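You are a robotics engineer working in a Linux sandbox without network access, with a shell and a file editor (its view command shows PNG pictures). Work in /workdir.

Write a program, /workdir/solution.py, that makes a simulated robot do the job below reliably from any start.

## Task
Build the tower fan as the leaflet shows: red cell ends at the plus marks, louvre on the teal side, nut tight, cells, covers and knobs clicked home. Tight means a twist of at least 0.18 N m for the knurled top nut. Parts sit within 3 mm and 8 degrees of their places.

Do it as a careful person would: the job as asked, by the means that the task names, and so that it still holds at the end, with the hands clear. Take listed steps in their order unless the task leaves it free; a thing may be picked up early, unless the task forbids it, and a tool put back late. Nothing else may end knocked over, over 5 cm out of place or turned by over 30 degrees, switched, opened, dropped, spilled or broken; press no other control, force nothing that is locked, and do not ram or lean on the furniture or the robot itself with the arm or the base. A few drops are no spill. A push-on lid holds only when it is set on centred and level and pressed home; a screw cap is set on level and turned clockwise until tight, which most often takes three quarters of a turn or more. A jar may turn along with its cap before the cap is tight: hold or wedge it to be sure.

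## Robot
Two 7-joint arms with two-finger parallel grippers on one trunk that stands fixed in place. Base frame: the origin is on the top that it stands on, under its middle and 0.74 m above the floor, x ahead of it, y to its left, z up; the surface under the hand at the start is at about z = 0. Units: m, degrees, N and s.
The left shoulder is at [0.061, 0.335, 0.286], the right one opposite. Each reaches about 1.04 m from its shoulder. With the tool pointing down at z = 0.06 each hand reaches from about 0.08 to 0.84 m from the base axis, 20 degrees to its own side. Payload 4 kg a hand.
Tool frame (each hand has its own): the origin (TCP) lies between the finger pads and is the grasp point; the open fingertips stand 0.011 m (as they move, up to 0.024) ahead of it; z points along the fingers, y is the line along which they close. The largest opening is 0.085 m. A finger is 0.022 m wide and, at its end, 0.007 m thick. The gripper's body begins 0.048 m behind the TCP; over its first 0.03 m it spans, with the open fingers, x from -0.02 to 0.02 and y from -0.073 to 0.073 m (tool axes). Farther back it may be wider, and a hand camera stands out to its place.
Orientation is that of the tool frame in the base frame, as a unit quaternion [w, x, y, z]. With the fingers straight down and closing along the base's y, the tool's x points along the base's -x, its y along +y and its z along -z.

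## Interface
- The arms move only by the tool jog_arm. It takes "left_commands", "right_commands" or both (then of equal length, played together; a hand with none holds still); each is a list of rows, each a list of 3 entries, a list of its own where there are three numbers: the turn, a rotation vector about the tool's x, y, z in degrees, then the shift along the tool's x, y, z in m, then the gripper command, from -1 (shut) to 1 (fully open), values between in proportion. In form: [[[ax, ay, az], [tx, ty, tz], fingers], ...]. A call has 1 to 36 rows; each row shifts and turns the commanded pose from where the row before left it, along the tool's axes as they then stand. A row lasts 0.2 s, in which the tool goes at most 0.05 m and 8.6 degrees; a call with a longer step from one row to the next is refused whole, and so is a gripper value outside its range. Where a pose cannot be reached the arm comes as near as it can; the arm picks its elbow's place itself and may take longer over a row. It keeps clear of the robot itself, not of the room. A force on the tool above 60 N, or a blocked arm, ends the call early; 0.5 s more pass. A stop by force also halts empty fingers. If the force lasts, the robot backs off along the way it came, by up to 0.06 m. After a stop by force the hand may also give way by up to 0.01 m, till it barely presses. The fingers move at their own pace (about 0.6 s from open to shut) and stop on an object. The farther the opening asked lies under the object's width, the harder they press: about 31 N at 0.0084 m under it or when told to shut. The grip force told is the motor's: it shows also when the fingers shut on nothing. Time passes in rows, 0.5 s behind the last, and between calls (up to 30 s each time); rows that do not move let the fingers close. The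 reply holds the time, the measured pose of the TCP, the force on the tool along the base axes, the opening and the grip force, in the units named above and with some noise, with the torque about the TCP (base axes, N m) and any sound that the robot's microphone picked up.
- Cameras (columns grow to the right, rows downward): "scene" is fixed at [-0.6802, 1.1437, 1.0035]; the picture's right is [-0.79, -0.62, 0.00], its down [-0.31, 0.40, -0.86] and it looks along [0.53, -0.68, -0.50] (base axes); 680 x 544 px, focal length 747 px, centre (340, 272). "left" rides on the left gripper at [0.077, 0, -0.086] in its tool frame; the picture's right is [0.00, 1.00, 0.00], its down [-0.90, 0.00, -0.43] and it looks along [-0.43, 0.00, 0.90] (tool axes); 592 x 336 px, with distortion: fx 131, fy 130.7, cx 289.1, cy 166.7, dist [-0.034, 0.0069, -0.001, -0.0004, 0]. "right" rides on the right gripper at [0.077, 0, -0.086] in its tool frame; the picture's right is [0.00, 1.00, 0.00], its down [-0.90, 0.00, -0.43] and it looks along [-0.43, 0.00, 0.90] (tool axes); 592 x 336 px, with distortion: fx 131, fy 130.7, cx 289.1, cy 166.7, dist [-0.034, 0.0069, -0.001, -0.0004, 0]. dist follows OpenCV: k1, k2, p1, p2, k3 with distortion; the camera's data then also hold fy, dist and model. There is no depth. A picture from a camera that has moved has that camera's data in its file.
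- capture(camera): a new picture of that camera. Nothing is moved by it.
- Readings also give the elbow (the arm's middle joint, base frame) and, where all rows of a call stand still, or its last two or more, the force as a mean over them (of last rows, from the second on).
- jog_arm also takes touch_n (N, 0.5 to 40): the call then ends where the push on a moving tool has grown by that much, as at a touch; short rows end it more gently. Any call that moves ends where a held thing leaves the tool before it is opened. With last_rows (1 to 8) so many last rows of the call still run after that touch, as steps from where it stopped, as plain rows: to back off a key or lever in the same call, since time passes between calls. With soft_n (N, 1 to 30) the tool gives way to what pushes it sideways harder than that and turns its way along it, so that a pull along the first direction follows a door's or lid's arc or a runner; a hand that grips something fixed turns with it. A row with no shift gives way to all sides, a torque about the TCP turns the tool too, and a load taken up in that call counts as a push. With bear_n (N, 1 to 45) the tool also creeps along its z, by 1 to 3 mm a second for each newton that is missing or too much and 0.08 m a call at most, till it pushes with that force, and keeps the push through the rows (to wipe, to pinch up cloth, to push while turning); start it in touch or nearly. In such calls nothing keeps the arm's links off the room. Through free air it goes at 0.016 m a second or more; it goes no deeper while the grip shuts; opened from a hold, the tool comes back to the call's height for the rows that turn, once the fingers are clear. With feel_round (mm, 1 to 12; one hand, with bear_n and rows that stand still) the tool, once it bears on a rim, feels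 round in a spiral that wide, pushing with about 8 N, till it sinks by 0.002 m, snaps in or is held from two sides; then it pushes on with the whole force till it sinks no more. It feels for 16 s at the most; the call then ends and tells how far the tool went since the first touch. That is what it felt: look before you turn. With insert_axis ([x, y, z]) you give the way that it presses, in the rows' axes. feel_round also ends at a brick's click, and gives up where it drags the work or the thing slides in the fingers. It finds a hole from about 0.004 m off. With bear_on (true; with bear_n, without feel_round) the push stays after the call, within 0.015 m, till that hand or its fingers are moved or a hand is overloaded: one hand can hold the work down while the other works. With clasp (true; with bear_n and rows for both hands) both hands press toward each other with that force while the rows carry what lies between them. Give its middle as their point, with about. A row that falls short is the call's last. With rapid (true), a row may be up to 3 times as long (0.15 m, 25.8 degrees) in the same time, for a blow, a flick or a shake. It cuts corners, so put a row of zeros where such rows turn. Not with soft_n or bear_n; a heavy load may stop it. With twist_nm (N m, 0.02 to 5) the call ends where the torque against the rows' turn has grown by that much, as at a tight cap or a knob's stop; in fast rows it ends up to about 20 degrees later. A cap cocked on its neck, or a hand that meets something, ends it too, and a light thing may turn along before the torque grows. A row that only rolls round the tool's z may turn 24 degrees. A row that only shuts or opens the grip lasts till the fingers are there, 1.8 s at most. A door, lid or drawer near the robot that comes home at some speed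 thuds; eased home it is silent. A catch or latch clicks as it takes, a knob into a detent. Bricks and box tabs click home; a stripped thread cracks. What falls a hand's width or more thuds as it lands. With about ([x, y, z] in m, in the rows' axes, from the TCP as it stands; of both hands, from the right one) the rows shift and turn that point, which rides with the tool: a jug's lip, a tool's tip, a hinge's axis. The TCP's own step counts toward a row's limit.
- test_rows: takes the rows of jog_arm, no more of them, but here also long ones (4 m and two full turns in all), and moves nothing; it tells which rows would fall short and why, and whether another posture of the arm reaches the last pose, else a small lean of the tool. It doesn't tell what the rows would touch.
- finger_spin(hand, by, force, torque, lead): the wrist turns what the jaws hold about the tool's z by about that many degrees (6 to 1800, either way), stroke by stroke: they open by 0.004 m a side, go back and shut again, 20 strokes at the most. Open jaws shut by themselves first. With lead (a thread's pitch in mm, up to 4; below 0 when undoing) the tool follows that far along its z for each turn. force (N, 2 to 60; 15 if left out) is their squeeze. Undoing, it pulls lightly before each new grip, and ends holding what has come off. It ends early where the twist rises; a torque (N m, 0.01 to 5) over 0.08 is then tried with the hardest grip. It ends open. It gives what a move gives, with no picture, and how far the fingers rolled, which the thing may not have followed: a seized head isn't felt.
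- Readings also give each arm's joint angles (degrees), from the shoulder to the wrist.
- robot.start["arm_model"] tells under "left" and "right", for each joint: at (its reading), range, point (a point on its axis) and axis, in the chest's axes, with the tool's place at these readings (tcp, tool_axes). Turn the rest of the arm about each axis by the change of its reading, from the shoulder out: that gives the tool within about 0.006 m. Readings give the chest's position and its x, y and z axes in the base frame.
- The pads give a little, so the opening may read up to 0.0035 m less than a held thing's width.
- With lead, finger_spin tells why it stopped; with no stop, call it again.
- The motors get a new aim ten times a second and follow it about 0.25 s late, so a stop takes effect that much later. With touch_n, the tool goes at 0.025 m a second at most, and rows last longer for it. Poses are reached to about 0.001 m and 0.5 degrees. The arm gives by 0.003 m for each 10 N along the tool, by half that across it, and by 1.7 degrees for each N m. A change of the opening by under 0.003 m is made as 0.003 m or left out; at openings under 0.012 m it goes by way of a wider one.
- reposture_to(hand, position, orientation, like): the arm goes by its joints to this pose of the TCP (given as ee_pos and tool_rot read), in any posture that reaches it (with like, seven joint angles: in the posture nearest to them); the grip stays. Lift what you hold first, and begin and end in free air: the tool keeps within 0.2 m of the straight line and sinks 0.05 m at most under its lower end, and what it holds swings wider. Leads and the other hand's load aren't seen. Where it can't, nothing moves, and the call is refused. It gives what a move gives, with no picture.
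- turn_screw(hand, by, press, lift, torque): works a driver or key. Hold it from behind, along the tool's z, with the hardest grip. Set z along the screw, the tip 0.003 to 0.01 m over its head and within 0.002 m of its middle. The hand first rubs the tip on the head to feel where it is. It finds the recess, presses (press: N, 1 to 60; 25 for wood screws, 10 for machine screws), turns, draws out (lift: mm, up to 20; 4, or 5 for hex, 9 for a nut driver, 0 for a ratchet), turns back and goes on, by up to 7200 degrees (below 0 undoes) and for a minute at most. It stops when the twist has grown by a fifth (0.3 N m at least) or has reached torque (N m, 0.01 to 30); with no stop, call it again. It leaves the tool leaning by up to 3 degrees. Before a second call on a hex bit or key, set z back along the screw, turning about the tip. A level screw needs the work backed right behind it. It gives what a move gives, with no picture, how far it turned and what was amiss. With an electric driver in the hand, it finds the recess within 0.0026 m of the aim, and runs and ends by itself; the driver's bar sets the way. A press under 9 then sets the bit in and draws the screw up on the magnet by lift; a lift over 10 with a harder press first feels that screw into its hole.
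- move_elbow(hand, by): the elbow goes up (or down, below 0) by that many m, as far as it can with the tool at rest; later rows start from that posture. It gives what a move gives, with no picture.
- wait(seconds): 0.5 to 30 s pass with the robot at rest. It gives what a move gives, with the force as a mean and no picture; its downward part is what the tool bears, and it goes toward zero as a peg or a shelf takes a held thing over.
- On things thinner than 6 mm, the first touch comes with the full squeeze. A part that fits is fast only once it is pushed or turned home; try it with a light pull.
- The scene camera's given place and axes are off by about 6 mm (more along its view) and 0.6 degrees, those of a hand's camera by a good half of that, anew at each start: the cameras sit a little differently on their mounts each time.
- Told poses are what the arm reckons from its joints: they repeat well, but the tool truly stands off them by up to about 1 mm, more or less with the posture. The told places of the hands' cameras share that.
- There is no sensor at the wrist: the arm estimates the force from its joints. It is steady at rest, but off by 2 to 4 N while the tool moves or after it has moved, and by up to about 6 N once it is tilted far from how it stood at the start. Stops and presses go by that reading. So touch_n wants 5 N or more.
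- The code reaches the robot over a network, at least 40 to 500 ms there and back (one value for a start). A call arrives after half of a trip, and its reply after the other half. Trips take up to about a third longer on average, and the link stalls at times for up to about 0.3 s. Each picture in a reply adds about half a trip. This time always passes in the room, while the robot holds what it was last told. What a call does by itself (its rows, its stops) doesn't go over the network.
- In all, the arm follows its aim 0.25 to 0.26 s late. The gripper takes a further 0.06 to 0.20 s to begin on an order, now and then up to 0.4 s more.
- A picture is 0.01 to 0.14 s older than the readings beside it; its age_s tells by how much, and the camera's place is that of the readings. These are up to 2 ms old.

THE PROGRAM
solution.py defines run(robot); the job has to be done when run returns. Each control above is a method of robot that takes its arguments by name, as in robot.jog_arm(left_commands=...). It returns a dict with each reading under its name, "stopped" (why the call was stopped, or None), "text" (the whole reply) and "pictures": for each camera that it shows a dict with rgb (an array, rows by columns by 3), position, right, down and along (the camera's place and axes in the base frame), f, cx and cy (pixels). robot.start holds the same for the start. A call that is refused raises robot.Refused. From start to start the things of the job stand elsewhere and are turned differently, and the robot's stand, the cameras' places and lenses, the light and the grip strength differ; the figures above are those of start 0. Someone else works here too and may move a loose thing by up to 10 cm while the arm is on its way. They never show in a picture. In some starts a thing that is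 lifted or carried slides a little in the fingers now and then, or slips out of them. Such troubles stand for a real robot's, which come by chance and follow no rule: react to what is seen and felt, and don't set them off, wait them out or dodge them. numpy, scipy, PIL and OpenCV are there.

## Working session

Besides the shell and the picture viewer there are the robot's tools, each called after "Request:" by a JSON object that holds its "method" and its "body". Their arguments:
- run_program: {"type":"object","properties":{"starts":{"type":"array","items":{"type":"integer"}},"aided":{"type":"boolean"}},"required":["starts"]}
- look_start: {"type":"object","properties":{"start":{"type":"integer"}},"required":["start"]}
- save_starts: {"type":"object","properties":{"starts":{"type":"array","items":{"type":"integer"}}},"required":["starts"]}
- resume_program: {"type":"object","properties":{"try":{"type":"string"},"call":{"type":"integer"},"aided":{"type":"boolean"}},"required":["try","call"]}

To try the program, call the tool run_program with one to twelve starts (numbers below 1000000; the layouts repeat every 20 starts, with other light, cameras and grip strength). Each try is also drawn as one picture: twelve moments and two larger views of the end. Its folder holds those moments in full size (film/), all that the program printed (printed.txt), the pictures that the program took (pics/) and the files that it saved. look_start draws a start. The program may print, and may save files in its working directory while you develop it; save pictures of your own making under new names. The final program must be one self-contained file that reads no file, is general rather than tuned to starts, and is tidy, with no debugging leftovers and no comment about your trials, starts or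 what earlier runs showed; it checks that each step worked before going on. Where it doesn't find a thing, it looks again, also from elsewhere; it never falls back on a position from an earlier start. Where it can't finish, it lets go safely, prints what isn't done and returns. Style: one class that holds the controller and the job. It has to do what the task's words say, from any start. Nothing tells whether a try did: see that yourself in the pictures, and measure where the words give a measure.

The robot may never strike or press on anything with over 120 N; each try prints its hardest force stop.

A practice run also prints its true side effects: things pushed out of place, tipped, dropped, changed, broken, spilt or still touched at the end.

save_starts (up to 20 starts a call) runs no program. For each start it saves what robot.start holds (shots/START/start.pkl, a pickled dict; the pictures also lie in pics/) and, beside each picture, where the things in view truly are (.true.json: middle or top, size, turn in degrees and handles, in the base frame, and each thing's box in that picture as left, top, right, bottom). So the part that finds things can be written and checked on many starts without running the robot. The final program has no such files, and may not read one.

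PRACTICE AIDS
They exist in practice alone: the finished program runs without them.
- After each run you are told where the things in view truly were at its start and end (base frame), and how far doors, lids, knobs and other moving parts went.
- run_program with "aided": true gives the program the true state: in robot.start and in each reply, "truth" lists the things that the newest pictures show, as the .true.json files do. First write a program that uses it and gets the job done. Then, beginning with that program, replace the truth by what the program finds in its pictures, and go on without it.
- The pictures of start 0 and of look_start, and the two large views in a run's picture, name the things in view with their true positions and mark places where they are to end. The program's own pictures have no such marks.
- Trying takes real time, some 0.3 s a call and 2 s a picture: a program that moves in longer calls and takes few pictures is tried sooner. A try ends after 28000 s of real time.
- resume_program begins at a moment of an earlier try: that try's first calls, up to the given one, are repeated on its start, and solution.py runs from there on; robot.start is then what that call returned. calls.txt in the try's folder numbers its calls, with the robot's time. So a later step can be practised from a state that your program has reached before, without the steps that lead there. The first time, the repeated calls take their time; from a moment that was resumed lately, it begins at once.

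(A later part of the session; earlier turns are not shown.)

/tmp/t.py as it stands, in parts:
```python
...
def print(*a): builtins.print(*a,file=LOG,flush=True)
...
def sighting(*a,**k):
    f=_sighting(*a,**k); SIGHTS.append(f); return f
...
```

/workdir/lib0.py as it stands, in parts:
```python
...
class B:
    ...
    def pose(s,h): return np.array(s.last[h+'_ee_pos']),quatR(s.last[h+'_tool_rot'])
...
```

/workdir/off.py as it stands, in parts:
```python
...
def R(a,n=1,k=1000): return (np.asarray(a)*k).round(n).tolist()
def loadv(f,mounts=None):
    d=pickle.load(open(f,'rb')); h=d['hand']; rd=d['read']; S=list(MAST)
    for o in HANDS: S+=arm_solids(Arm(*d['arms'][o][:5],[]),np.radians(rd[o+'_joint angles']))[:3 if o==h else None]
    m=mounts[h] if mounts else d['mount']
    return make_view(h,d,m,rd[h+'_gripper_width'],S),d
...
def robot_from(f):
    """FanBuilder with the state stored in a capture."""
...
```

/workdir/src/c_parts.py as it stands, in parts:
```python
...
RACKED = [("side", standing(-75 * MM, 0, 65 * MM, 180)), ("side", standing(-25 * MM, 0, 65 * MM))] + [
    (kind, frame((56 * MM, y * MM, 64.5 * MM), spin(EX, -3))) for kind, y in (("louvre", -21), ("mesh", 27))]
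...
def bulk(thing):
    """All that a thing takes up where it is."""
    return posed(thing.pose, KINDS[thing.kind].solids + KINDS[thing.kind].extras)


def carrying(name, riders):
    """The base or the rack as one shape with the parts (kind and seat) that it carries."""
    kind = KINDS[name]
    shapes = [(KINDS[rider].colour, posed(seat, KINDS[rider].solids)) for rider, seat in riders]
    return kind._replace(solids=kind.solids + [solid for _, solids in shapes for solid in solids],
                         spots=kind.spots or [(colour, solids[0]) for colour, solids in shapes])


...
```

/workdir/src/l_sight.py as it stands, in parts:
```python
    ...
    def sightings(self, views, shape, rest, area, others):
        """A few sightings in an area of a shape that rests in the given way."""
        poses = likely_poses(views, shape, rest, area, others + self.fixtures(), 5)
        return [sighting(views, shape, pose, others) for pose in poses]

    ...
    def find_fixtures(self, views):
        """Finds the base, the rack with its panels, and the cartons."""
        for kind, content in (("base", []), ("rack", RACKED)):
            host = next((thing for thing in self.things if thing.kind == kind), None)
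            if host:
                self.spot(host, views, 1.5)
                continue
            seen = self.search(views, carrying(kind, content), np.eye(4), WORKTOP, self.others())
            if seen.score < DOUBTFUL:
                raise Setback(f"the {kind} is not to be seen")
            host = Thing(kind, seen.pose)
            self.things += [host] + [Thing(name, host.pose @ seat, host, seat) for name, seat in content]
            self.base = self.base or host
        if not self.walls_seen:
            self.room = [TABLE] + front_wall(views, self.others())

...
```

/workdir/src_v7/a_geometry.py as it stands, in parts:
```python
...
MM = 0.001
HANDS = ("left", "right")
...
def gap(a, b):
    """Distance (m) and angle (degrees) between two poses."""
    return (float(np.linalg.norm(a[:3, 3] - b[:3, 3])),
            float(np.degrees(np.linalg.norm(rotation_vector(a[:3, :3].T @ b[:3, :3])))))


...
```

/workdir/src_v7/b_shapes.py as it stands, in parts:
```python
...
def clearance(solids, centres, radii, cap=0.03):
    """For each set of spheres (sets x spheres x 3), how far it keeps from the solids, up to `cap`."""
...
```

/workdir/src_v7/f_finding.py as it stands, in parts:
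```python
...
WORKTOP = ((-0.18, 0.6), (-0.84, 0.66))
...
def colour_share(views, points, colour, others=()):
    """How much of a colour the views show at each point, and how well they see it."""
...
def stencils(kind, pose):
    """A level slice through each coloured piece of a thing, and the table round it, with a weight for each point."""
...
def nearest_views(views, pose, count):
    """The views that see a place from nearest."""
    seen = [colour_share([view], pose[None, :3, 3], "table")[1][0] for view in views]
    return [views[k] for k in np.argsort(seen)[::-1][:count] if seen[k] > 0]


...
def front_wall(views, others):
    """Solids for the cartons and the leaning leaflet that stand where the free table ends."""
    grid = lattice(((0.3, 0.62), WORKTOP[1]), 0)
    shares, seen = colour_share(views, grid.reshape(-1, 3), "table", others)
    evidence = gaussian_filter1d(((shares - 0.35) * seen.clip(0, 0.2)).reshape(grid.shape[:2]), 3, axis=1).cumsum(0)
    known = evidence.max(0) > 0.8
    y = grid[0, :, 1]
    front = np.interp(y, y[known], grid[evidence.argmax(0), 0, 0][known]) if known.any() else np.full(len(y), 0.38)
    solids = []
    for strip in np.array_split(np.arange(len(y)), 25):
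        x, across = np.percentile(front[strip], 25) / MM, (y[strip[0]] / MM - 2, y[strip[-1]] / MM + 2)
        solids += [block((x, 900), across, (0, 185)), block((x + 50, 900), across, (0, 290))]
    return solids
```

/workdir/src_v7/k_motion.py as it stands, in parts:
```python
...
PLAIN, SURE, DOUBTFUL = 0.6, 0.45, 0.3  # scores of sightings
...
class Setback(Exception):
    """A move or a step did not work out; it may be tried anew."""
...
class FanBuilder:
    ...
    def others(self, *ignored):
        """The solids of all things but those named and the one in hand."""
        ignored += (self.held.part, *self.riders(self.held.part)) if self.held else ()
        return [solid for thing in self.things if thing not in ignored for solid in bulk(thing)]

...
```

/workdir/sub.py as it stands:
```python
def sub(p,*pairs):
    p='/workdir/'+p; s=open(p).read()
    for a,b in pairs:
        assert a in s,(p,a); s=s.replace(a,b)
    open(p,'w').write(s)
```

```bash
cd /workdir && cat w1.py w2.py off.py q7.py dev.sh build.sh; ls; ls runs 2>/dev/null | head
```

```text
exec(open('/workdir/off.py').read())
for f in sys.argv[1:]:
    s,v,d=robot_from('runs/'+f)
    print(f,[(round(r.pose[1,3]*1000),round((r.pose[0,3]-r.half[0])*1000)) for r in s.room[1::2]])
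exec(open('/workdir/off.py').read())
L=[loadv(f,{h:np.zeros(6) for h in HANDS}) for f in sorted(glob.glob('runs/028_start158/cap*survey*'))[:8]]; V=[v for v,d in L]
K=carrying('rack',RACKED)
s,_,_=robot_from(sorted(glob.glob('runs/028_start158/state*'))[1]); P=[t for t in s.things if t.kind=='rack'][0].pose
x=sighting(V,K,P,[]); print('true',x.score,x.support)
for colour,points,weights in stencils(K,P):
    sh,se=colour_share(V,points[weights!=0],colour); ins=weights[weights!=0]>0; print(colour,[round(float(sh[k].mean()),2) for k in (ins,~ins) if k.any()],end='; ')
for p in likely_poses(V,K,np.eye(4),WORKTOP,[],5): print(R(p[:2,3],0),round(yaw_of(p)),round(sighting(V,K,p,[]).score,2),end='; ')
tile([draw(v,[],P[:3,3],70,3) for v in nearest_views(V,P,3)],3,'v/a.png')
for v in nearest_views(V,P,3): print(sample(v.tint,project(v,apply(P,[[0,0,.006],[.02,.02,.006],[-.05,0.03,.006]]))).round(2).tolist())
import sys,time,pickle,glob,os
for f in sorted(glob.glob('/workdir/src/[a-j]_*.py')): exec(compile(open(f).read(),f,'exec'))
from PIL import Image
from dev import tile
NAMES={'tower base':'base','ring motor':'motor','top plate':'plate','impeller drum':'drum','grooved side':'side','slatted louvre':'louvre','intake mesh':'mesh','knurled top nut':'nut','tower cell':'cell','cell cover':'cover','fluted knob':'knob','slotted block':'rack'}
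def R(a,n=1,k=1000): return (np.asarray(a)*k).round(n).tolist()
def loadv(f,mounts=None):
    d=pickle.load(open(f,'rb')); h=d['hand']; rd=d['read']; S=list(MAST)
    for o in HANDS: S+=arm_solids(Arm(*d['arms'][o][:5],[]),np.radians(rd[o+'_joint angles']))[:3 if o==h else None]
    m=mounts[h] if mounts else d['mount']
    return make_view(h,d,m,rd[h+'_gripper_width'],S),d
def truths(d):
    t=d['truth']; t=t['things'] if isinstance(t,dict) else t
    return [SimpleNamespace(kind=NAMES[u['name']],t=u,pose=standing(*u['centre'][:2],u['centre'][2]-(0.076 if 'base' in u['name'] else 0),u['yaw'])) for u in t if u['name'] in NAMES]
def draw(view,sets,centre=None,size=50,zoom=4,others=()):
    c=project(view,centre if centre is not None else sets[0][0].pose[:3,3]); x0,y0=int(c[0]-size),int(c[1]-size)
    M=np.array([[zoom,0,(-x0+.5)*zoom-.5],[0,zoom,(-y0+.5)*zoom-.5]],float)
    im=cv2.warpAffine(view.image,M,(2*size*zoom,)*2,flags=cv2.INTER_CUBIC).clip(0,255).astype(np.uint8)
    for S,col in zip(sets,[(255,0,255),(255,255,0),(0,255,255)]*9):
        p,_,rim=visible_outline(view,S,list(others))
        for q,r in zip(project(view,p)@M[:,:2].T+M[:,2],rim): cv2.circle(im,(int(q[0]*16),int(q[1]*16)),12 if r else 6,col,-1,cv2.LINE_AA,4)
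    return im
def cal(run,tags=('spin',)):
    V=[loadv(f,{h:np.zeros(6) for h in HANDS}) for f in sorted(glob.glob(run+'/cap*.pkl')) if any(t in f for t in tags)]
    out={}
    for h in HANDS:
        vs=[v for v,d in V if v.hand==h]; b=[t for v,d in V if v.hand==h for t in truths(d) if t.kind=='base'][-1]
        B=KINDS['base'].solids
        m,p,s=fit_mount(vs,B,b.pose,posed(b.pose,KINDS['base'].extras)); out[h]=(m,p,s,b.pose)
    return out

def mounts(run):
    f=run+'/mounts.pk'
    if not os.path.exists(f): o=cal(run,('spin','survey') if '010' in run or '009' in run else ('survey','take_base')); pickle.dump({h:o[h][0] for h in HANDS},open(f,'wb'))
    return pickle.load(open(f,'rb'))
def alltruth(V):
    out=[]
    for v,d in V:
        for t in truths(d):
            if not any(u.kind==t.kind and gap(u.pose,t.pose)[0]<0.004 for u in out): out.append(t)
    return out

def robot_from(f):
    """FanBuilder with the state stored in a capture."""
    src=''.join(open(g).read() for g in sorted(glob.glob('/workdir/src/[k-y]_*.py')))
    if 'FanBuilder' not in globals(): exec(compile(src,'cls','exec'),globals())
    d=pickle.load(open(f,'rb')); s=FanBuilder.__new__(FanBuilder); s.state=d.get('read'); s.arms={h:Arm(*a[:5],[]) for h,a in d['arms'].items()}
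    s.things=[Thing(k,p,h,e) for k,p,h,e in d['things']]
    for t in s.things: t.host=None if t.host is None else s.things[t.host]
    for t,n in zip(s.things,d.get('steps',[])): t.step=next((x for x in STEPS if x.name==n),None)
    s.base=next((t for t in s.things if t.kind=='base'),None); s.room=[Solid(*r) for r in d['room']]; s.walls_seen=d['walls_seen']
    s.held=d['held'] and SimpleNamespace(**dict(d['held'],part=s.things[d['held']['part']]))
    for k in ('bias','aim','jaws','mounts','last_seen'): setattr(s,k,dict(d.get(k,{})))
    s.rng=np.random.default_rng(0); s.rests={h:s.rest_posture(h) for h in HANDS}
    if 'hand' not in d: return s,None,d
    s.robot=SimpleNamespace(capture=lambda camera:dict(pictures={camera:d}))
    return s,s.look(d['hand']),d
import re,glob,numpy as np,collections
rows=[]
for f in sorted(glob.glob('runs/0*/log.txt')):
    step=''
    for l in open(f):
        if l.startswith('=='): step=l.split(' call')[0][3:]
        m=re.match(r'  hold (\d+) (\[.*?\]) ([\d.]+) moved (\[.*?\]) (\[.*?\]) err (\[.*?\]).*nominal (\[.*?\])',l)
        if m: rows.append((f[5:17],step,int(m[1]),eval(m[2]),*(np.array(eval(m[k])) for k in (4,5,6,7))))
print(len(rows))
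seen=set()
for r in rows:
    e=np.linalg.norm(r[6]); n=np.linalg.norm(r[7]); mv=np.linalg.norm(r[4])
    if (mv>7 or e>6) and (r[0],r[1]) not in seen:
        seen.add((r[0],r[1])); print(r[0],r[1],r[2],r[3],'mv',r[4].round(0),r[5][1],'err %.0f nominal %.0f'%(e,n))
#!/bin/bash
cd /workdir; cat tails/log.py tails/${1:-full}.py > /tmp/t.py && ./build.sh /tmp/t.py
#!/bin/bash
cd /workdir; cat src/[a-y]_*.py ${1:-src/z_run.py} > solution.py; python -m py_compile solution.py
__pycache__
build.sh
c1.py
c2.py
c3.py
c4.py
c5.py
cal15L.npy
cand.py
d1.py
dd.py
dev.py
dev.sh
e1.py
f1.py
f2.py
f3.py
fl.py
h1.py
h2.py
h3.py
h4.py
h5.py
h6.py
h7.py
h8.py
h9.py
hb.py
hb2.py
ins.py
k1.py
k2.py
lay.py
lg.sh
lib0.py
mkres.py
mont.py
n1.py
off.py
p1.py
p2.py
pics
pl.py
q1.py
q2.py
q3.py
q4.py
q5.py
q6.py
q7.py
rep.sh
runs
s1.py
s2.py
s3.py
s4.py
s5.py
s6.py
s7.py
s8.py
seg.sh
shots
solution.py
src
src_v1
src_v2
src_v3
src_v4
src_v5
src_v6
src_v7
st.py
start0
sub.py
t1.py
t2.py
t3.py
t4.py
t5.py
t6.py
t7.py
t8.py
t9.py
tails
tr.py
v
v1.py
ver.py
w1.py
w2.py
019_start110
019_start111
019_start112
019_start113
019_start114
019_start115
019_start116
019_start117
019_start118
019_start119
```

```bash
cd /workdir && export OMP_NUM_THREADS=1 OPENBLAS_NUM_THREADS=1; cp -r src src_v8; cat tails/log.py; cat q5.py; ls runs | tr '\n' ' '; ls runs/028_start159 | head -30; for r in runs/028_start159 runs/028_start158; do ls $r/state* | head -3; done
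```

```text
import pickle, time, os, sys, builtins, re, traceback
LOG=open('log.txt','w')
def print(*a): builtins.print(*a,file=LOG,flush=True)
NAMES={'tower base':'base','ring motor':'motor','top plate':'plate','impeller drum':'drum','grooved side':'side','slatted louvre':'louvre','intake mesh':'mesh','knurled top nut':'nut','tower cell':'cell','cell cover':'cover','fluted knob':'knob'}
def R(a,n=1,k=1000): return (np.asarray(a)*k).round(n).tolist()
def short(t):
    t=re.sub(r'(left|right) joints allow a turn.*','',t); t=re.sub(r'stopped in row.*the force on the tool changed by as much as was asked.*','TOUCH',t)
    return re.sub(r'\s+',' ',' '.join(l for l in t.split('\n') if not re.match(r'(left|right)_|chest|clock',l)))[:400]
class Spy:
    def __init__(s,robot): s.r=robot; s.start=robot.start; s.Refused=robot.Refused; s.calls=0; s.last=None
    def __getattr__(s,name):
        def call(**a):
            s.calls+=1; s.last=getattr(s.r,name)(**a); return s.last
        return call
_fit=fit_shape
FITS=[]
def fit_shape(*a,**k):
    f=_fit(*a,**k); FITS.append(f); return f
_sighting=sighting
SIGHTS=[]
def sighting(*a,**k):
    f=_sighting(*a,**k); SIGHTS.append(f); return f
class Logged(FanBuilder):
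    verbose=False; tag='survey'; truth=(); t_grasp=0; nominal=None
    def order(self, control, **a):
        try: r=FanBuilder.order(self,control,**a)
        except Refusal as e: print('  REFUSED',self.robot.calls,control,R(a.get('position',[0]),0),a.get('like') and np.round(a['like']).tolist(),self.held and self.held.part.kind,str(e)[-60:]); raise
        except Setback as e:
            h=a.get('hand') or ('left' if 'left_commands' in a else 'right')
            print('  LOST',self.robot.calls,control,R(self.state[h+'_ee_pos'],0),'after',round(self.state['clock']-self.t_grasp,1),'s',short(self.state['text'])[:70]); raise
        h=a.get('hand') or ('left' if 'left_commands' in a else 'right')
        if self.verbose or r['stopped'] or 'heard' in r['text']:
            print('  #',self.robot.calls,control,{k:v for k,v in a.items() if 'commands' not in k and k not in('like','orientation','position','insert_axis')},R(r[h+'_ee_pos']),'z',self.held and R(self.load_pose()[2,3]),'F',r[h+'_contact_force'],'Tz',r[h+'_torque'][2],'w',r[h+'_gripper_width'],'|',short(r['text']))
        return r
    def move(self,hand,*p,**k):
        try: return FanBuilder.move(self,hand,*p,**k)
        except Setback as e:
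            if 'short' in str(e): g=gap(self.tool(hand),self.aim[hand]); print('  SHORT',self.robot.calls,R(g[0]),round(g[1],1),k,R(self.aim[hand][:3,3],0),self.state[hand+'_joint angles'],short(self.state['text']))
            raise
    def state_dict(self):
        return dict(things=[(t.kind,t.pose,t.host and self.things.index(t.host),t.seat) for t in self.things],steps=[t.step and t.step.name for t in self.things],room=[tuple(s) for s in self.room],walls_seen=self.walls_seen,
            held=self.held and dict(vars(self.held),part=self.things.index(self.held.part)),bias=dict(self.bias),aim=dict(self.aim),jaws=dict(self.jaws),last_seen=dict(self.last_seen),mounts=dict(self.mounts),arms={h:tuple(a) for h,a in self.arms.items()})
    def restore(self,d):
        self.things=[Thing(k,p,h,s) for k,p,h,s in d['things']]
        for t in self.things: t.host=None if t.host is None else self.things[t.host]
        for t,n in zip(self.things,d.get('steps',[])): t.step=next((s for s in STEPS if s.name==n),None)
        self.base=next((t for t in self.things if t.kind=='base'),None); self.room=[Solid(*r) for r in d['room']]; self.walls_seen=self.surveyed=d['walls_seen']; self.pecks=itertools.cycle(PECKS)
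        self.held=d['held'] and SimpleNamespace(**dict(d['held'],part=self.things[d['held']['part']]))
        for k in ('bias','aim','jaws','mounts','last_seen'): setattr(self,k,dict(d.get(k,{})))
    def look(self,hand):
        v=FanBuilder.look(self,hand); r=self.robot.last; d=dict(r['pictures'][hand]); t=r.get('truth') or []
        self.truth=t['things'] if isinstance(t,dict) else t
        d.update(truth=self.truth,read={k:v for k,v in self.state.items() if k not in('pictures','truth','arm_model')},hand=hand,tag=self.tag,mount=self.mounts[hand],**self.state_dict())
        pickle.dump(d,open(f'cap_{self.robot.calls:04d}_{self.tag}.pkl','wb'))
        return v
    def err(self,kind,pose):
        c=[t for t in self.truth if NAMES.get(t['name'])==kind]
        if not c: return ''
        P=[standing(*t['centre'][:2],t['centre'][2]-(0.076 if kind=='base' else 0),t['yaw']) for t in c]; k=int(np.argmin([gap(p,pose)[0] for p in P]))
        n=len(KINDS[kind].turns); per=360 if kind=='base' else 360/n
        return f"err {R(pose[:3,3]-P[k][:3,3])} yaw {0 if per<90 else round((yaw_of(pose)-c[k]['yaw']+per/2)%per-per/2,1)} tilt {tilt_of(pose):.1f}/{c[k]['tilt']}"
    def check_hold(self,view,*a):
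        g=self.held.grasped; n=len(FITS); h=self.held
        try: return FanBuilder.check_hold(self,view,*a)
        finally: e=h.in_hand@inverse(g); print('  hold',self.robot.calls,[round(f.support,2) for f in FITS[n:]],round(FITS[n].evidence,2),'moved',R(h.in_hand[:3,3]-g[:3,3]),R(rotation_vector(e[:3,:3]),1,57.3),self.err(h.part.kind,view.told@inverse(CAMERA)@h.in_hand),'| nominal',self.nominal is not None and self.err(h.part.kind,view.told@inverse(CAMERA)@self.nominal)[4:])
    def check_host(self,host,view):
        b=host.pose; n=len(FITS)
        try: return FanBuilder.check_host(self,host,view)
        finally: print('  tower' if host is self.base else '  rack',self.robot.calls,round(FITS[n].support,2),'moved',R(host.pose[:3,3]-b[:3,3]),self.err(host.kind,host.pose))
    def press(self,part,force):
        self.tag='press_'+part.kind; e=FanBuilder.press(self,part,force); print('  pressed',part.kind,force,'excess',R(e),'clicked',self.clicked); return e
    def bring_out(self,parts,seat):
        print('  BRING_OUT',self.robot.calls,[(R(p.pose[:3,3],0),round(tilt_of(p.pose))) for p in parts]); return FanBuilder.bring_out(self,parts,seat)
    def nudge(self,part):
        self.tag='take_'+part.kind; b=part.pose; self.verbose=True
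        try: FanBuilder.nudge(self,part)
        finally: self.verbose=False; print('  NUDGE',self.robot.calls,part.kind,R(b[:3,3],0),R(part.pose[:3,3],0))
    def set_down(self,goals):
        p=self.held.part; FanBuilder.set_down(self,goals); print('  set down',p.kind,R(p.pose[:3,3],0),self.err(p.kind,p.pose))
    def aim_at(self,part,view):
        b=part.pose; n=len(FITS); m=len(SIGHTS)
        try: FanBuilder.aim_at(self,part,view)
        finally: part.step or print('  aim',self.robot.calls,part.kind,[round(f.support,2) for f in FITS[n:n+2]],[round(f.score,2) for f in SIGHTS[m:]],'moved',R(part.pose[:3,3]-b[:3,3]),self.err(part.kind,part.pose))
    def grasp(self,plan,path):
        hand,part,grip=plan[:3]; print('  grasp',hand,'pitch',round(np.degrees(np.arcsin(path[-1][2,0]))),'/',round(np.degrees(np.arcsin(grip.pose[2,0]))),R(part.pose[:3,3],0),'w',R(grip.width,0),R(plan.opening,0),'cost',round(plan.cost,1)); self.t_grasp=self.state['clock']; self.nominal=inverse(grip.pose); FanBuilder.grasp(self,plan,path); self.tag='put_'+part.kind
    def take(self,parts,*a,**k):
        self.tag='take_'+(parts[0].kind if parts else ''); return FanBuilder.take(self,parts,*a,**k)
    def survey(self,*a,**k):
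        self.tag='survey'; return FanBuilder.survey(self,*a,**k)
    def close_views(self,*a):
        self.tag=self.tag if 'drop' in self.tag else 'close'; return FanBuilder.close_views(self,*a)
    def circle_base(self,*a):
        self.tag='spin'; return FanBuilder.circle_base(self,*a)
    def insert(self,step):
        self.verbose=True; print('  home',R((self.base.pose@step.seat)[2,3])); return FanBuilder.insert(self,step)
    def let_go(self,*a):
        self.verbose=False; self.tag='after_'+self.held.part.kind; return FanBuilder.let_go(self,*a)
    def tighten(self,nut):
        self.verbose=True; self.tag='tight'; FanBuilder.tighten(self,nut); self.verbose=False
    def recover(self,*a):
        self.verbose=False; print('  RECOVER',self.robot.calls); return FanBuilder.recover(self,*a)
    def inspect(self,name,place):
        self.tag='close'; f=FanBuilder.inspect(self,name,place); print('  INSPECT',self.robot.calls,name,R(place,0),'sup %.2f'%f.score,f.pose is not None and (R(f.pose[:3,3],0),self.err(name,f.pose))); return f
    def find_lost_parts(self,views):
        FanBuilder.find_lost_parts(self,views); print('  things',' '.join(f'{t.kind}({t.pose[0,3]*1000:.0f},{t.pose[1,3]*1000:.0f}'+(f',t{tilt_of(t.pose):.0f})' if tilt_of(t.pose)>10 else ')') for t in self.things if t.host is not self.base),'MISSING',[k for k in SEARCH_ORDER if self.missing(k)])
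    def persist(self,name,*a):
        pickle.dump(self.state_dict(),open(f'state_{self.robot.calls:04d}.pkl','wb'))
        print('==',name,'call',self.robot.calls,'clock',self.state['clock'],'cpu',round(time.process_time())); return FanBuilder.persist(self,name,*a)
exec(open('/workdir/off.py').read())
# per run: survey scores of true parts, and raw brightness
runs=sorted(glob.glob('runs/0[12][36890]*'))[int(sys.argv[1])::2]
for run in runs:
    fs=[f for f in sorted(glob.glob(run+'/cap*'))[:16] if 'survey' in f or 'spin' in f]
    s,_,d=robot_from(sorted(glob.glob(run+'/state*'))[1]); L=[loadv(f,s.mounts) for f in fs]; V=[v for v,d in L]; T=alltruth(L); row={}
    for t in T:
        if t.kind in dict(RACKED) or t.kind=='base': continue
        oth=[b for u in s.things if gap(u.pose,t.pose)[0]>.02 for b in bulk(u)]
        x=sighting(V,KINDS[t.kind],t.pose,oth); row[t.kind]=min(row.get(t.kind,9),x.score)
    t=[t for t in T if t.kind=='plate'][0]; v=nearest_views(V,t.pose,1)[0]; px=project(v,apply(t.pose,[.012,.015,.002])); d=[d for u,d in L if u is v][0]
    B=[u for u in s.things if u.kind=='base'][0]; bs=sighting(V,KINDS['base'],B.pose,s.others(B)).score
    print(run[5:8],run[14:],*['%s %2.0f'%(k[:3],row.get(k,0)*100) for k in ('cover','plate','cell','drum','motor','knob','nut')],'bas %2.0f'%(bs*100),d['rgb'][int(px[1]),int(px[0])],flush=True)
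019_start110 019_start111 019_start112 019_start113 019_start114 019_start115 019_start116 019_start117 019_start118 019_start119 020_start110 020_start112 020_start115 020_start120 020_start121 020_start122 020_start123 020_start124 020_start125 020_start126 023_start127 023_start128 023_start129 023_start130 023_start131 023_start132 023_start133 023_start134 023_start135 023_start136 027_start137 027_start138 027_start139 027_start140 027_start141 027_start142 027_start143 027_start144 027_start145 027_start146 027_start147 027_start148 028_start149 028_start150 028_start151 028_start152 028_start153 028_start154 028_start155 028_start156 028_start157 028_start158 028_start159 028_start160 calls.txt
cap_0006_survey.pkl
cap_0010_survey.pkl
cap_0015_survey.pkl
cap_0018_survey.pkl
cap_0022_survey.pkl
cap_0026_survey.pkl
cap_0030_survey.pkl
cap_0033_survey.pkl
cap_0036_spin.pkl
cap_0038_spin.pkl
cap_0040_spin.pkl
cap_0042_spin.pkl
cap_0047_spin.pkl
cap_0049_spin.pkl
cap_0051_spin.pkl
cap_0053_spin.pkl
cap_0058_take_cell.pkl
cap_0067_put_cell.pkl
cap_0070_put_cell.pkl
cap_0080_press_cell.pkl
cap_0092_take_cell.pkl
cap_0100_put_cell.pkl
cap_0103_put_cell.pkl
cap_0113_press_cell.pkl
cap_0121_take_cover.pkl
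cap_0130_put_cover.pkl
cap_0133_put_cover.pkl
cap_0143_press_cover.pkl
cap_0153_take_cover.pkl
runs/028_start159/state_0002.pkl
runs/028_start159/state_0053.pkl
runs/028_start159/state_0085.pkl
runs/028_start158/state_0002.pkl
runs/028_start158/state_0332.pkl
runs/028_start158/state_0366.pkl
```

```bash
cd /workdir && export OMP_NUM_THREADS=1 OPENBLAS_NUM_THREADS=1; python - <<'E'
from sub import sub
sub('src/f_finding.py',
('''    shares, seen = colour_share(views, grid.reshape(-1, 3), "table", others)
    evidence =''','''    shares, seen = colour_share(views, grid.reshape(-1, 3), "table", others)
    taken = clearance(others, grid.reshape(-1, 1, 3), np.zeros(1)) < 8 * MM
    shares[taken], seen[taken] = 1, 1
    evidence ='''),
('''    solids = []
    for strip in np.array_split(np.arange(len(y)), 25):
        x, across = np.percentile(front[strip], 25) / MM, (y[strip[0]] / MM - 2, y[strip[-1]] / MM + 2)
''','''    strips, solids = np.array_split(np.arange(len(y)), 25), []
    fronts = np.array([np.percentile(front[strip], 25) / MM for strip in strips])
    fronts[1:-1] = np.maximum(fronts[1:-1], np.minimum(fronts[:-2], fronts[2:]) - 10)
    for strip, x in zip(strips, fronts):
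        across = y[strip[0]] / MM - 2, y[strip[-1]] / MM + 2
'''))
E
cat > w3.py <<'E'
exec(open('/workdir/off.py').read())
for run in sorted(glob.glob('runs/02[78]*'))[int(sys.argv[1])::2]:
    if '158' in run: continue
    fs=[f for f in sorted(glob.glob(run+'/cap*'))[:16] if 'survey' in f or 'spin' in f]
    s,_,d=robot_from(sorted(glob.glob(run+'/state*'))[1]); V=[loadv(f,s.mounts)[0] for f in fs]
    old=[round((r.pose[0,3]-r.half[0])*1000) for r in s.room[1::2]]; new=[round((r.pose[0,3]-r.half[0])*1000) for r in front_wall(V,s.others())[::2]]
    print(run[-3:],' '.join(f'{n}'+(f'({o})' if abs(o-n)>5 else '') for o,n in zip(old,new) ),flush=True)
E
python w3.py 0 > /tmp/a & python w3.py 1 > /tmp/b; wait; cat /tmp/a /tmp/b | sort
```

```text
137 489 486 483 482 480 480 480 495 498 501 504 507 510 513 505 483 483 486 477 479 480 486 486 486 486
138 534 503 486 483 483 480 473 475 480 510 507 504 501 495 492 492 486 486 486 479 477 480 483 498 498
139 534 499 486 483 483 480 480 480 485 501 495 492 489 486 480 480 486 486 486 480 477 480 483 495 495
140 621 621 477 446 435 435 432 429 429 429 468 465 465 462 462 459 456 456 435 438 438 429 431 432 438
141 621 471 442 435 434 432 429 429 426 464 462 459 456 450 447 441 438 435 435 435 426 426 429 432 438
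142 486 483 483 480 477 477 477 465 465 465 468 468 471 471 474 483 483 486 477 477 480 486 486 486 486
143 492 486 486 483 480 480 480 465 462 462 459 456 456 453 453 483 486 486 477 480 483 486 486 486 486
144 537 506 489 486 483 483 480 480 492 492 492 495 495 495 495 495 486 486 486 480 477 480 483 492 492
145 531 492 486 483 483 480 477 477 475 456 459 462 465 468 471 474 486 486 486 480 477 480 483 492 492
146 489 486 486 485 480 480 480 513 513 513 510 510 507 507 506 486 486 486 477 480 483 486 486 486 486
147 489 486 483 483 480 477 477 498 498 498 495 495 492 492 497 486 486 486 477 480 483 489 489 489 489
148 486 483 483 480 477 477 477 498 495 492 492 489 486 486 486 483 483 485 474 477 480 483 483 483 483
149 489 486 483 483 480 477 477 513 513 513 513 513 513 513 509 483 486 486 477 477 480 486 486 486 486
150 621 470 441 435 435 432 429 429 429 456 456 450 447 444 441 438 435 435 435 435 426 426 429 432 438
151 447 435 434 432 429 429 426 426 429 429 429 429 429 429 429 434 435 435 435 426 429 432 435 435 435
152 621 621 621 621 441 435 435 432 429 429 429 444 438 432 426 419 411 405 410 435 435 438 429 429 432
153 486 486 483 483 480 477 477 450 453 456 459 459 462 465 481 483 486 486 477 477 480 486 486 486 486
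154 402 390 387 384 381 378 378 378 386 417 417 417 417 417 417 417 384 384 387 378 378 381 384 384 384
155 621 621 545(606) 500(492) 489 486 483 480 480 480 495 492 486 483 479 474 471 468 486 486 486 477 479 480 488
156 531 492 486 483 483 480 480 477 485 498 495 492 486 483 480 477 483 483 483 479 477 480 480 489 489
157 486 483 482 480 477 477 477 495 498 501 504 507 512 516 509 486 486 486 477 480 483 486 486 486 486
159 534 501 489 486 483 479 471(375) 480 487 498 495 492 488 483 480 477 483 483 486 477 477 477 480 495 495
160 621 621 471(594) 443 435 432 432 429 429 429 465 462 462 462 459 456 456 453 435 435 435 426 429 432 435
```

```bash
cd /workdir && export OMP_NUM_THREADS=1 OPENBLAS_NUM_THREADS=1; cat > w4.py <<'E'
exec(open('/workdir/off.py').read())
K=carrying('rack',RACKED)
def parts(V,P):
    out=[]
    for colour,points,weights in stencils(K,P):
        shares,seen=colour_share(V,points[weights!=0],colour); seen,inside=seen.clip(0,.3),weights[weights!=0]>0
        out.append(np.subtract(*(shares[k] @ seen[k] / (seen[k].sum() + 0.02 * k.sum() + 1e-9) for k in (inside, ~inside))))
    return ' '.join('%3.0f'%(100*x) for x in out)
for run in sorted(glob.glob('runs/02[378]*'))[int(sys.argv[1])::2]:
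    fs=[f for f in sorted(glob.glob(run+'/cap*'))[:8] if 'survey' in f]
    s,_,d=robot_from(sorted(glob.glob(run+'/state*'))[1]); P=[t for t in s.things if t.kind=='rack'][0].pose
    row=[]
    for m in ({h:np.zeros(6) for h in HANDS},s.mounts):
        V=[loadv(f,m)[0] for f in fs]; x=sighting(V,K,P,[]); row.append('%.2f sup %.2f [%s]'%(x.score,x.support,parts(nearest_views(V,P,6),x.pose)))
    print(run[-3:],R(P[:2,3],0),*row,flush=True)
E
python w4.py 0 > /tmp/a & python w4.py 1 > /tmp/b; wait; cat /tmp/a /tmp/b | sort
```

```text
127 [369.0, -363.0] 0.45 sup 0.62 [ 23  18  20  74  62  86] 0.49 sup 0.68 [ 24  21  22  72  60  86]
128 [333.0, -472.0] 0.54 sup 0.63 [ 25  52  42  66  61  83] 0.58 sup 0.71 [ 23  47  47  69  68  83]
129 [368.0, -404.0] 0.48 sup 0.57 [ 26  38  37  58  52  73] 0.61 sup 0.75 [ 33  48  45  66  62  74]
130 [336.0, -375.0] 0.56 sup 0.63 [ 24  50  57  67  70  63] 0.61 sup 0.71 [ 30  50  59  65  66  63]
131 [309.0, -456.0] 0.50 sup 0.52 [ 25  58  47  52  70  79] 0.60 sup 0.69 [ 23  54  64  58  77  80]
132 [317.0, -215.0] 0.47 sup 0.52 [ 16  49  49  45  74  74] 0.57 sup 0.65 [ 21  53  55  60  79  74]
133 [330.0, -478.0] 0.38 sup 0.57 [ 24  14   5  61  78  83] 0.46 sup 0.66 [ 24  12  21  64  80  83]
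134 [186.0, -401.0] 0.47 sup 0.60 [ 25  26  39  55  52  70] 0.51 sup 0.65 [ 26  27  41  57  61  70]
135 [349.0, -237.0] 0.35 sup 0.61 [ 24   0  16  49  66  82] 0.44 sup 0.65 [ 26   9  26  53  68  82]
136 [355.0, -406.0] 0.50 sup 0.56 [ 33  41  48  55  49  82] 0.60 sup 0.75 [ 31  43  49  66  61  82]
137 [269.0, -502.0] 0.38 sup 0.53 [ 12  46  35  17  46  74] 0.57 sup 0.67 [ 27  57  46  55  73  74]
138 [413.0, -377.0] 0.47 sup 0.56 [ 20  42  46  51  46  63] 0.53 sup 0.70 [ 18  40  43  61  56  62]
139 [401.0, -426.0] 0.54 sup 0.59 [ 27  58  74  48  56  61] 0.62 sup 0.67 [ 33  62  73  63  61  60]
140 [349.0, -310.0] 0.31 sup 0.46 [ 15  12  27  29  44  55] 0.53 sup 0.69 [ 21  42  46  60  72  55]
141 [315.0, -342.0] 0.38 sup 0.46 [ 17  32  39  29  57  74] 0.55 sup 0.70 [ 22  39  43  57  70  73]
142 [291.0, -515.0] 0.58 sup 0.70 [ 21  60  58  54  64  81] 0.61 sup 0.74 [ 25  59  56  57  65  81]
143 [334.0, -437.0] 0.46 sup 0.45 [ 35  55  66  31  56  79] 0.60 sup 0.62 [ 35  57  71  55  75  79]
144 [387.0, -394.0] 0.51 sup 0.55 [ 27  49  61  58  49  65] 0.57 sup 0.66 [ 28  48  63  60  61  65]
145 [338.0, -343.0] 0.44 sup 0.55 [ 19  23  26  72  68  82] 0.49 sup 0.68 [ 18  19  27  65  75  82]
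146 [375.0, -519.0] 0.55 sup 0.57 [ 29  54  58  69  64  66] 0.57 sup 0.60 [ 30  59  58  71  63  67]
147 [370.0, -362.0] 0.41 sup 0.43 [ 17  38  44  61  52  85] 0.51 sup 0.59 [ 19  40  48  70  59  86]
148 [333.0, -472.0] 0.60 sup 0.72 [ 25  48  61  67  65  83] 0.61 sup 0.73 [ 24  54  55  68  70  83]
149 [368.0, -404.0] 0.42 sup 0.53 [ 27  23  23  58  54  73] 0.52 sup 0.70 [ 30  29  26  65  62  73]
150 [336.0, -374.0] 0.57 sup 0.66 [ 29  46  52  61  70  64] 0.61 sup 0.75 [ 32  46  53  60  60  64]
151 [308.0, -456.0] 0.60 sup 0.72 [ 30  46  54  55  82  80] 0.62 sup 0.74 [ 28  49  53  58  83  80]
152 [317.0, -215.0] 0.50 sup 0.61 [ 19  41  35  54  81  75] 0.55 sup 0.67 [ 20  43  40  61  82  74]
153 [329.0, -477.0] 0.43 sup 0.52 [ 27  34  18  56  59  84] 0.56 sup 0.66 [ 26  41  40  64  81  84]
154 [186.0, -400.0] 0.46 sup 0.55 [ 25  31  38  49  51  71] 0.57 sup 0.69 [ 24  41  53  61  74  72]
155 [350.0, -237.0] 0.49 sup 0.57 [ 25  34  37  53  71  81] 0.55 sup 0.68 [ 27  38  46  53  72  82]
156 [354.0, -407.0] 0.38 sup 0.52 [ 25  16  26  44  38  80] 0.54 sup 0.69 [ 28  35  37  64  59  81]
157 [267.0, -502.0] 0.53 sup 0.60 [ 17  66  59  56  56  74] 0.57 sup 0.66 [ 24  66  54  53  67  74]
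158 [413.0, -378.0] 0.16 sup 0.57 [ 16  -6 -16  34 -23  62] 0.38 sup 0.72 [ 22   7   3  59  57  63]
159 [401.0, -427.0] 0.55 sup 0.68 [ 17  53  74  53  51  59] 0.61 sup 0.76 [ 21  50  70  64  54  59]
160 [348.0, -311.0] 0.45 sup 0.56 [ 21  31  32  56  72  55] 0.48 sup 0.67 [ 19  29  31  55  77  55]
```

```bash
cd /workdir && export OMP_NUM_THREADS=1 OPENBLAS_NUM_THREADS=1; cat > w5.py <<'E'
exec(open('/workdir/off.py').read())
K0=carrying('rack',RACKED); K1=K0._replace(spots=[x for x in K0.spots if x[0]=='teal']); K2=K0._replace(spots=[x for x in K0.spots if x[0]!='white'])
for run in sorted(glob.glob('runs/02[378]*'))[int(sys.argv[1])::2]:
    fs=[f for f in sorted(glob.glob(run+'/cap*'))[:8] if 'survey' in f]
    s,_,d=robot_from(sorted(glob.glob(run+'/state*'))[1]); P=[t for t in s.things if t.kind=='rack'][0].pose
    row=[]; V=[loadv(f,{h:np.zeros(6) for h in HANDS})[0] for f in fs]; s.walls_seen=False
    for K in (K0,K1,K2):
        S=s.sightings(V,K,np.eye(4),WORKTOP,bulk(s.base)); ok=[x for x in S if gap(x.pose,P)[0]<.012 and gap(x.pose,P)[1]<6]; no=[x for x in S if not any(x is y for y in ok)]
        row.append('| %.2f / %.2f'%(max([x.score for x in ok],default=0),max([x.score for x in no],default=0)))
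    print(run[-3:],*row,flush=True)
E
python w5.py 0 > /tmp/a & python w5.py 1 > /tmp/b; wait; cat /tmp/a /tmp/b | sort
```

```text
127 | 0.45 / 0.27 | 0.50 / 0.10 | 0.54 / 0.15
128 | 0.54 / 0.16 | 0.50 / 0.34 | 0.53 / 0.11
129 | 0.48 / 0.19 | 0.47 / 0.18 | 0.50 / 0.18
130 | 0.56 / 0.23 | 0.50 / 0.07 | 0.55 / 0.15
131 | 0.50 / 0.19 | 0.43 / 0.16 | 0.48 / 0.11
132 | 0.47 / 0.23 | 0.38 / 0.22 | 0.45 / 0.12
133 | 0.38 / 0.18 | 0.46 / 0.14 | 0.52 / 0.13
134 | 0.48 / 0.17 | 0.47 / 0.18 | 0.50 / 0.15
135 | 0.35 / 0.13 | 0.46 / 0.19 | 0.51 / 0.15
136 | 0.50 / 0.17 | 0.49 / 0.22 | 0.51 / 0.14
137 | 0.39 / 0.17 | 0.27 / 0.18 | 0.33 / 0.26
138 | 0.47 / 0.15 | 0.42 / 0.17 | 0.45 / 0.15
139 | 0.55 / 0.19 | 0.46 / 0.12 | 0.50 / 0.12
140 | 0.32 / 0.12 | 0.00 / 0.22 | 0.34 / 0.13
141 | 0.39 / 0.27 | 0.32 / 0.14 | 0.37 / 0.15
142 | 0.58 / 0.24 | 0.49 / 0.17 | 0.54 / 0.14
143 | 0.46 / 0.16 | 0.39 / 0.13 | 0.43 / 0.12
144 | 0.51 / 0.20 | 0.47 / 0.10 | 0.49 / 0.11
145 | 0.44 / 0.29 | 0.46 / 0.15 | 0.50 / 0.13
146 | 0.55 / 0.22 | 0.51 / 0.14 | 0.54 / 0.11
147 | 0.42 / 0.25 | 0.38 / 0.05 | 0.41 / 0.13
148 | 0.60 / 0.22 | 0.55 / 0.15 | 0.59 / 0.13
149 | 0.42 / 0.18 | 0.46 / 0.21 | 0.48 / 0.15
150 | 0.57 / 0.23 | 0.53 / 0.14 | 0.58 / 0.15
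151 | 0.61 / 0.22 | 0.54 / 0.17 | 0.61 / 0.14
152 | 0.50 / 0.29 | 0.44 / 0.21 | 0.52 / 0.14
153 | 0.43 / 0.19 | 0.45 / 0.15 | 0.48 / 0.12
154 | 0.46 / 0.16 | 0.42 / 0.23 | 0.48 / 0.15
155 | 0.49 / 0.17 | 0.46 / 0.18 | 0.51 / 0.13
156 | 0.38 / 0.14 | 0.42 / 0.19 | 0.43 / 0.13
157 | 0.53 / 0.22 | 0.43 / 0.18 | 0.48 / 0.14
158 | 0.15 / 0.16 | 0.37 / 0.15 | 0.24 / 0.14
159 | 0.55 / 0.20 | 0.45 / 0.25 | 0.49 / 0.16
160 | 0.45 / 0.19 | 0.43 / 0.16 | 0.48 / 0.14
```

```bash
cd /workdir && export OMP_NUM_THREADS=1 OPENBLAS_NUM_THREADS=1; python - <<'E'
from sub import sub
sub('src/c_parts.py',
('''spots=kind.spots or [(colour, solids[0]) for colour, solids in shapes])''',
'''spots=kind.spots or [(colour, solids[0]) for colour, solids in shapes if colour != "white"])'''))
sub('src/l_sight.py',
('''            if seen.score < DOUBTFUL:
                raise Setback(f"the {kind} is not to be seen")''','''            if seen.score < DOUBTFUL and seen.support < 0.5:
                raise Setback(f"the {kind} is not to be seen")'''))
E
./lg.sh 028_start160 "== first side" "== louvre" 60 220; python q7.py | tail -30
```

```text
== first side call 350 clock 703.9 cpu 55
  rack 353 0.56 moved [-0.4 0.7 0.6] 
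  aim 353 side [0.56 0.52] [] moved [-0.1 0.6 0.7] e[-1.2 0.9 0.7] yaw 0.1 t 0.2/0
  grasp right pitch -12 / -12 [355 -286 66] w 54 70 cost 0.7
  hold 362 [0.7 0.71] 0.63 moved [0.3 0.2 -1.1] [-0.1 0 -0.1] e[-0.8 1 1.2] yaw -0.5 t 0.1/0 
  tower 362 0.63 moved [-0.7 -0.3 0.4] e[-1.8 0.7 0.5] yaw -0.2 t 0/0
  hold 365 [0.68 0.67] 0.61 moved [-0 0.2 -0.4] [-0.1 0.3 -0] e[-1.4 1.4 0.9] yaw -0.1 t 0.2/0 
  tower 365 0.62 moved [0.3 0.1 -0.4] e[-1.5 0.8 0.1] yaw -0.4 t 0/0
  home 73.1
  # 367   [187.7 -88.4 144.3] z 91.9 F [-1.3 -2.1 1.6] Tz 0.1 w 0.054 | 
  # 368  touch_n: 8 [187.7 -88.2 126.4] z 74 F [-1.6 -1.1 2.9] Tz 0.23 w 0.054 | 
  tower 376 0.72 moved [-0.5 -0.2 -0.3] e[-2 0.6 -0.2] yaw -0.3 t 0/0
  # 379  touch_n: 14 [190.1 -87.8 157.5] z None F [0.8 -0.8 0.9] Tz -0.05 w 0 |  TOUCH
  pressed side 14 excess -1 clicked False
== second side call 381 clock 758.2 cpu 57
  rack 384 0.69 moved [0.3 -1.3 0.1] 
  aim 384 side [0.69 0.83] [] moved [-0.3 -1.3 0.2] e[-1.1 0.5 0.8] yaw 0.6 t 0.1/0
  grasp right pitch 36 / 36 [369 -239 66] w 54 62 cost 2.4
  hold 392 [0.76 0.82] 0.61 moved [-1.8 0.2 0.1] [-0.1 -1.2 0.2] e[2.1 0.7 0.1] yaw 0.3 t 1.4/0 
  tower 392 0.66 moved [0.9 0.6 0.4] e[-1.2 1.2 0.2] yaw -0.6 t 0/0
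  hold 395 [0.68 0.84] 0.54 moved [-6.7 0.4 -1.9] [-0.1 -6 0.1] e[6.6 0.7 -1.2] yaw 0.4 t 4.8/1 
  tower 395 0.51 moved [0.9 -0.2 -0.2] e[-0.3 1 0] yaw -0.2 t 0/0
  hold 398 [0.63 0.85] 0.5 moved [-7.3 0.3 -1.3] [-0 -6 -0] e[6.4 1.1 -3.3] yaw 0.1 t 0.2/6 
  tower 398 0.49 moved [-0.3 0.6 0.3] e[-0.6 1.6 0.3] yaw -0.9 t 0/0
  home 73.3
  # 400   [133.5 -82 148.8] z 92.1 F [0 -2.1 1.6] Tz 0.07 w 0.054 | 
  # 401  touch_n: 8 [132.8 -82.5 131.1] z 74.4 F [-0.2 -0.8 3.3] Tz 0.4 w 0.054 | 
  tower 408 0.67 moved [-0.5 -0.5 -0.2] e[-1.1 1.1 0.1] yaw -0.4 t 0/0
  # 411  touch_n: 14 [123.5 -80.6 157.2] z None F [-0.3 -1.4 3.6] Tz 0.21 w 0 |  TOUCH
  pressed side 14 excess -1.9 clicked False
== louvre call 413 clock 818.2 cpu 58
020_start123 second knob 570 [0.68, 0.69] mv [-1.  0. -0.] -0.1 err 70 nominal 70
020_start124 first knob 532 [0.69, 0.7] mv [-1.  0. -0.] 0.0 err 326 nominal 326
020_start126 second knob 645 [0.74, 0.74] mv [-1.  0. -0.] -0.1 err 56 nominal 56
023_start127 first knob 511 [0.67, 0.67] mv [-0.  0. -0.] 0.0 err 510 nominal 510
023_start134 second side 324 [0.51, 0.58, 0.61] mv [0. 1. 2.] 2.2 err 11 nominal 13
023_start134 first knob 756 [0.47, 0.48, 0.48] mv [-1.  0. -1.] -0.0 err 414 nominal 414
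023_start135 second knob 541 [0.73, 0.74] mv [-1.  0. -1.] -0.0 err 70 nominal 68
023_start136 first knob 527 [0.69, 0.72] mv [-1.  0. -0.] 0.0 err 339 nominal 340
027_start139 mesh 396 [0.36, 0.68] mv [-17.  -0.  16.] -3.6 err 22 nominal 2
027_start139 first knob 744 [0.69, 0.7] mv [-1. -0. -0.] -0.1 err 348 nominal 347
027_start140 second cell 111 [0.47, 0.57, 0.58] mv [ 4. -0. -7.] 5.6 err 7 nominal 2
027_start141 second side 402 [0.57, 0.7] mv [-0.  0.  7.] -1.4 err 3 nominal 10
027_start141 top plate 506 [0.6, 0.71] mv [1. 0. 0.] -0.7 err 6 nominal 6
027_start142 second knob 817 [0.7, 0.71] mv [ 0.  0. -0.] 0.0 err 54 nominal 54
027_start146 second knob 607 [0.71, 0.74] mv [0. 0. 0.] 0.1 err 67 nominal 68
027_start147 first knob 604 [0.52, 0.53, 0.54] mv [-1.  0. -0.] -0.1 err 509 nominal 509
027_start148 second knob 582 [0.73, 0.75] mv [-1.  0. -0.] -0.1 err 68 nominal 68
028_start149 louvre 359 [0.57, 0.63, 0.79] mv [-3. -0. 10.] 1.3 err 4 nominal 7
028_start149 mesh 391 [0.52, 0.68] mv [-0.  0.  8.] 2.0 err 2 nominal 7
028_start149 second knob 540 [0.65, 0.66] mv [-1. -0. -0.] -0.0 err 71 nominal 70
028_start150 second knob 528 [0.71, 0.7] mv [0. 0. 0.] 0.1 err 70 nominal 70
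028_start151 first knob 965 [0.74, 0.76] mv [-1. -0. -0.] 0.0 err 343 nominal 343
028_start154 top plate 494 [0.59, 0.69, 0.7] mv [2. 1. 0.] -0.4 err 6 nominal 6
028_start155 second knob 585 [0.75, 0.75] mv [-1.  0. -1.] -0.0 err 71 nominal 69
028_start156 first knob 2962 [0.66, 0.69] mv [-1.  0. -0.] -0.1 err 337 nominal 337
028_start157 first side 452 [0.58, 0.59, 0.59] mv [ 1.  0. -0.] 0.2 err 6 nominal 6
028_start157 first knob 902 [0.64, 0.67] mv [-0.  0. -0.] 0.0 err 444 nominal 444
028_start158 second knob 830 [0.77, 0.77] mv [ 0. -0.  0.] 0.0 err 72 nominal 72
028_start160 second side 395 [0.68, 0.84] mv [-7.  0. -2.] -6.0 err 7 nominal 2
028_start160 mesh 1100 [0.69, 0.7] mv [-0.  0.  1.] 0.8 err 175 nominal 176
```

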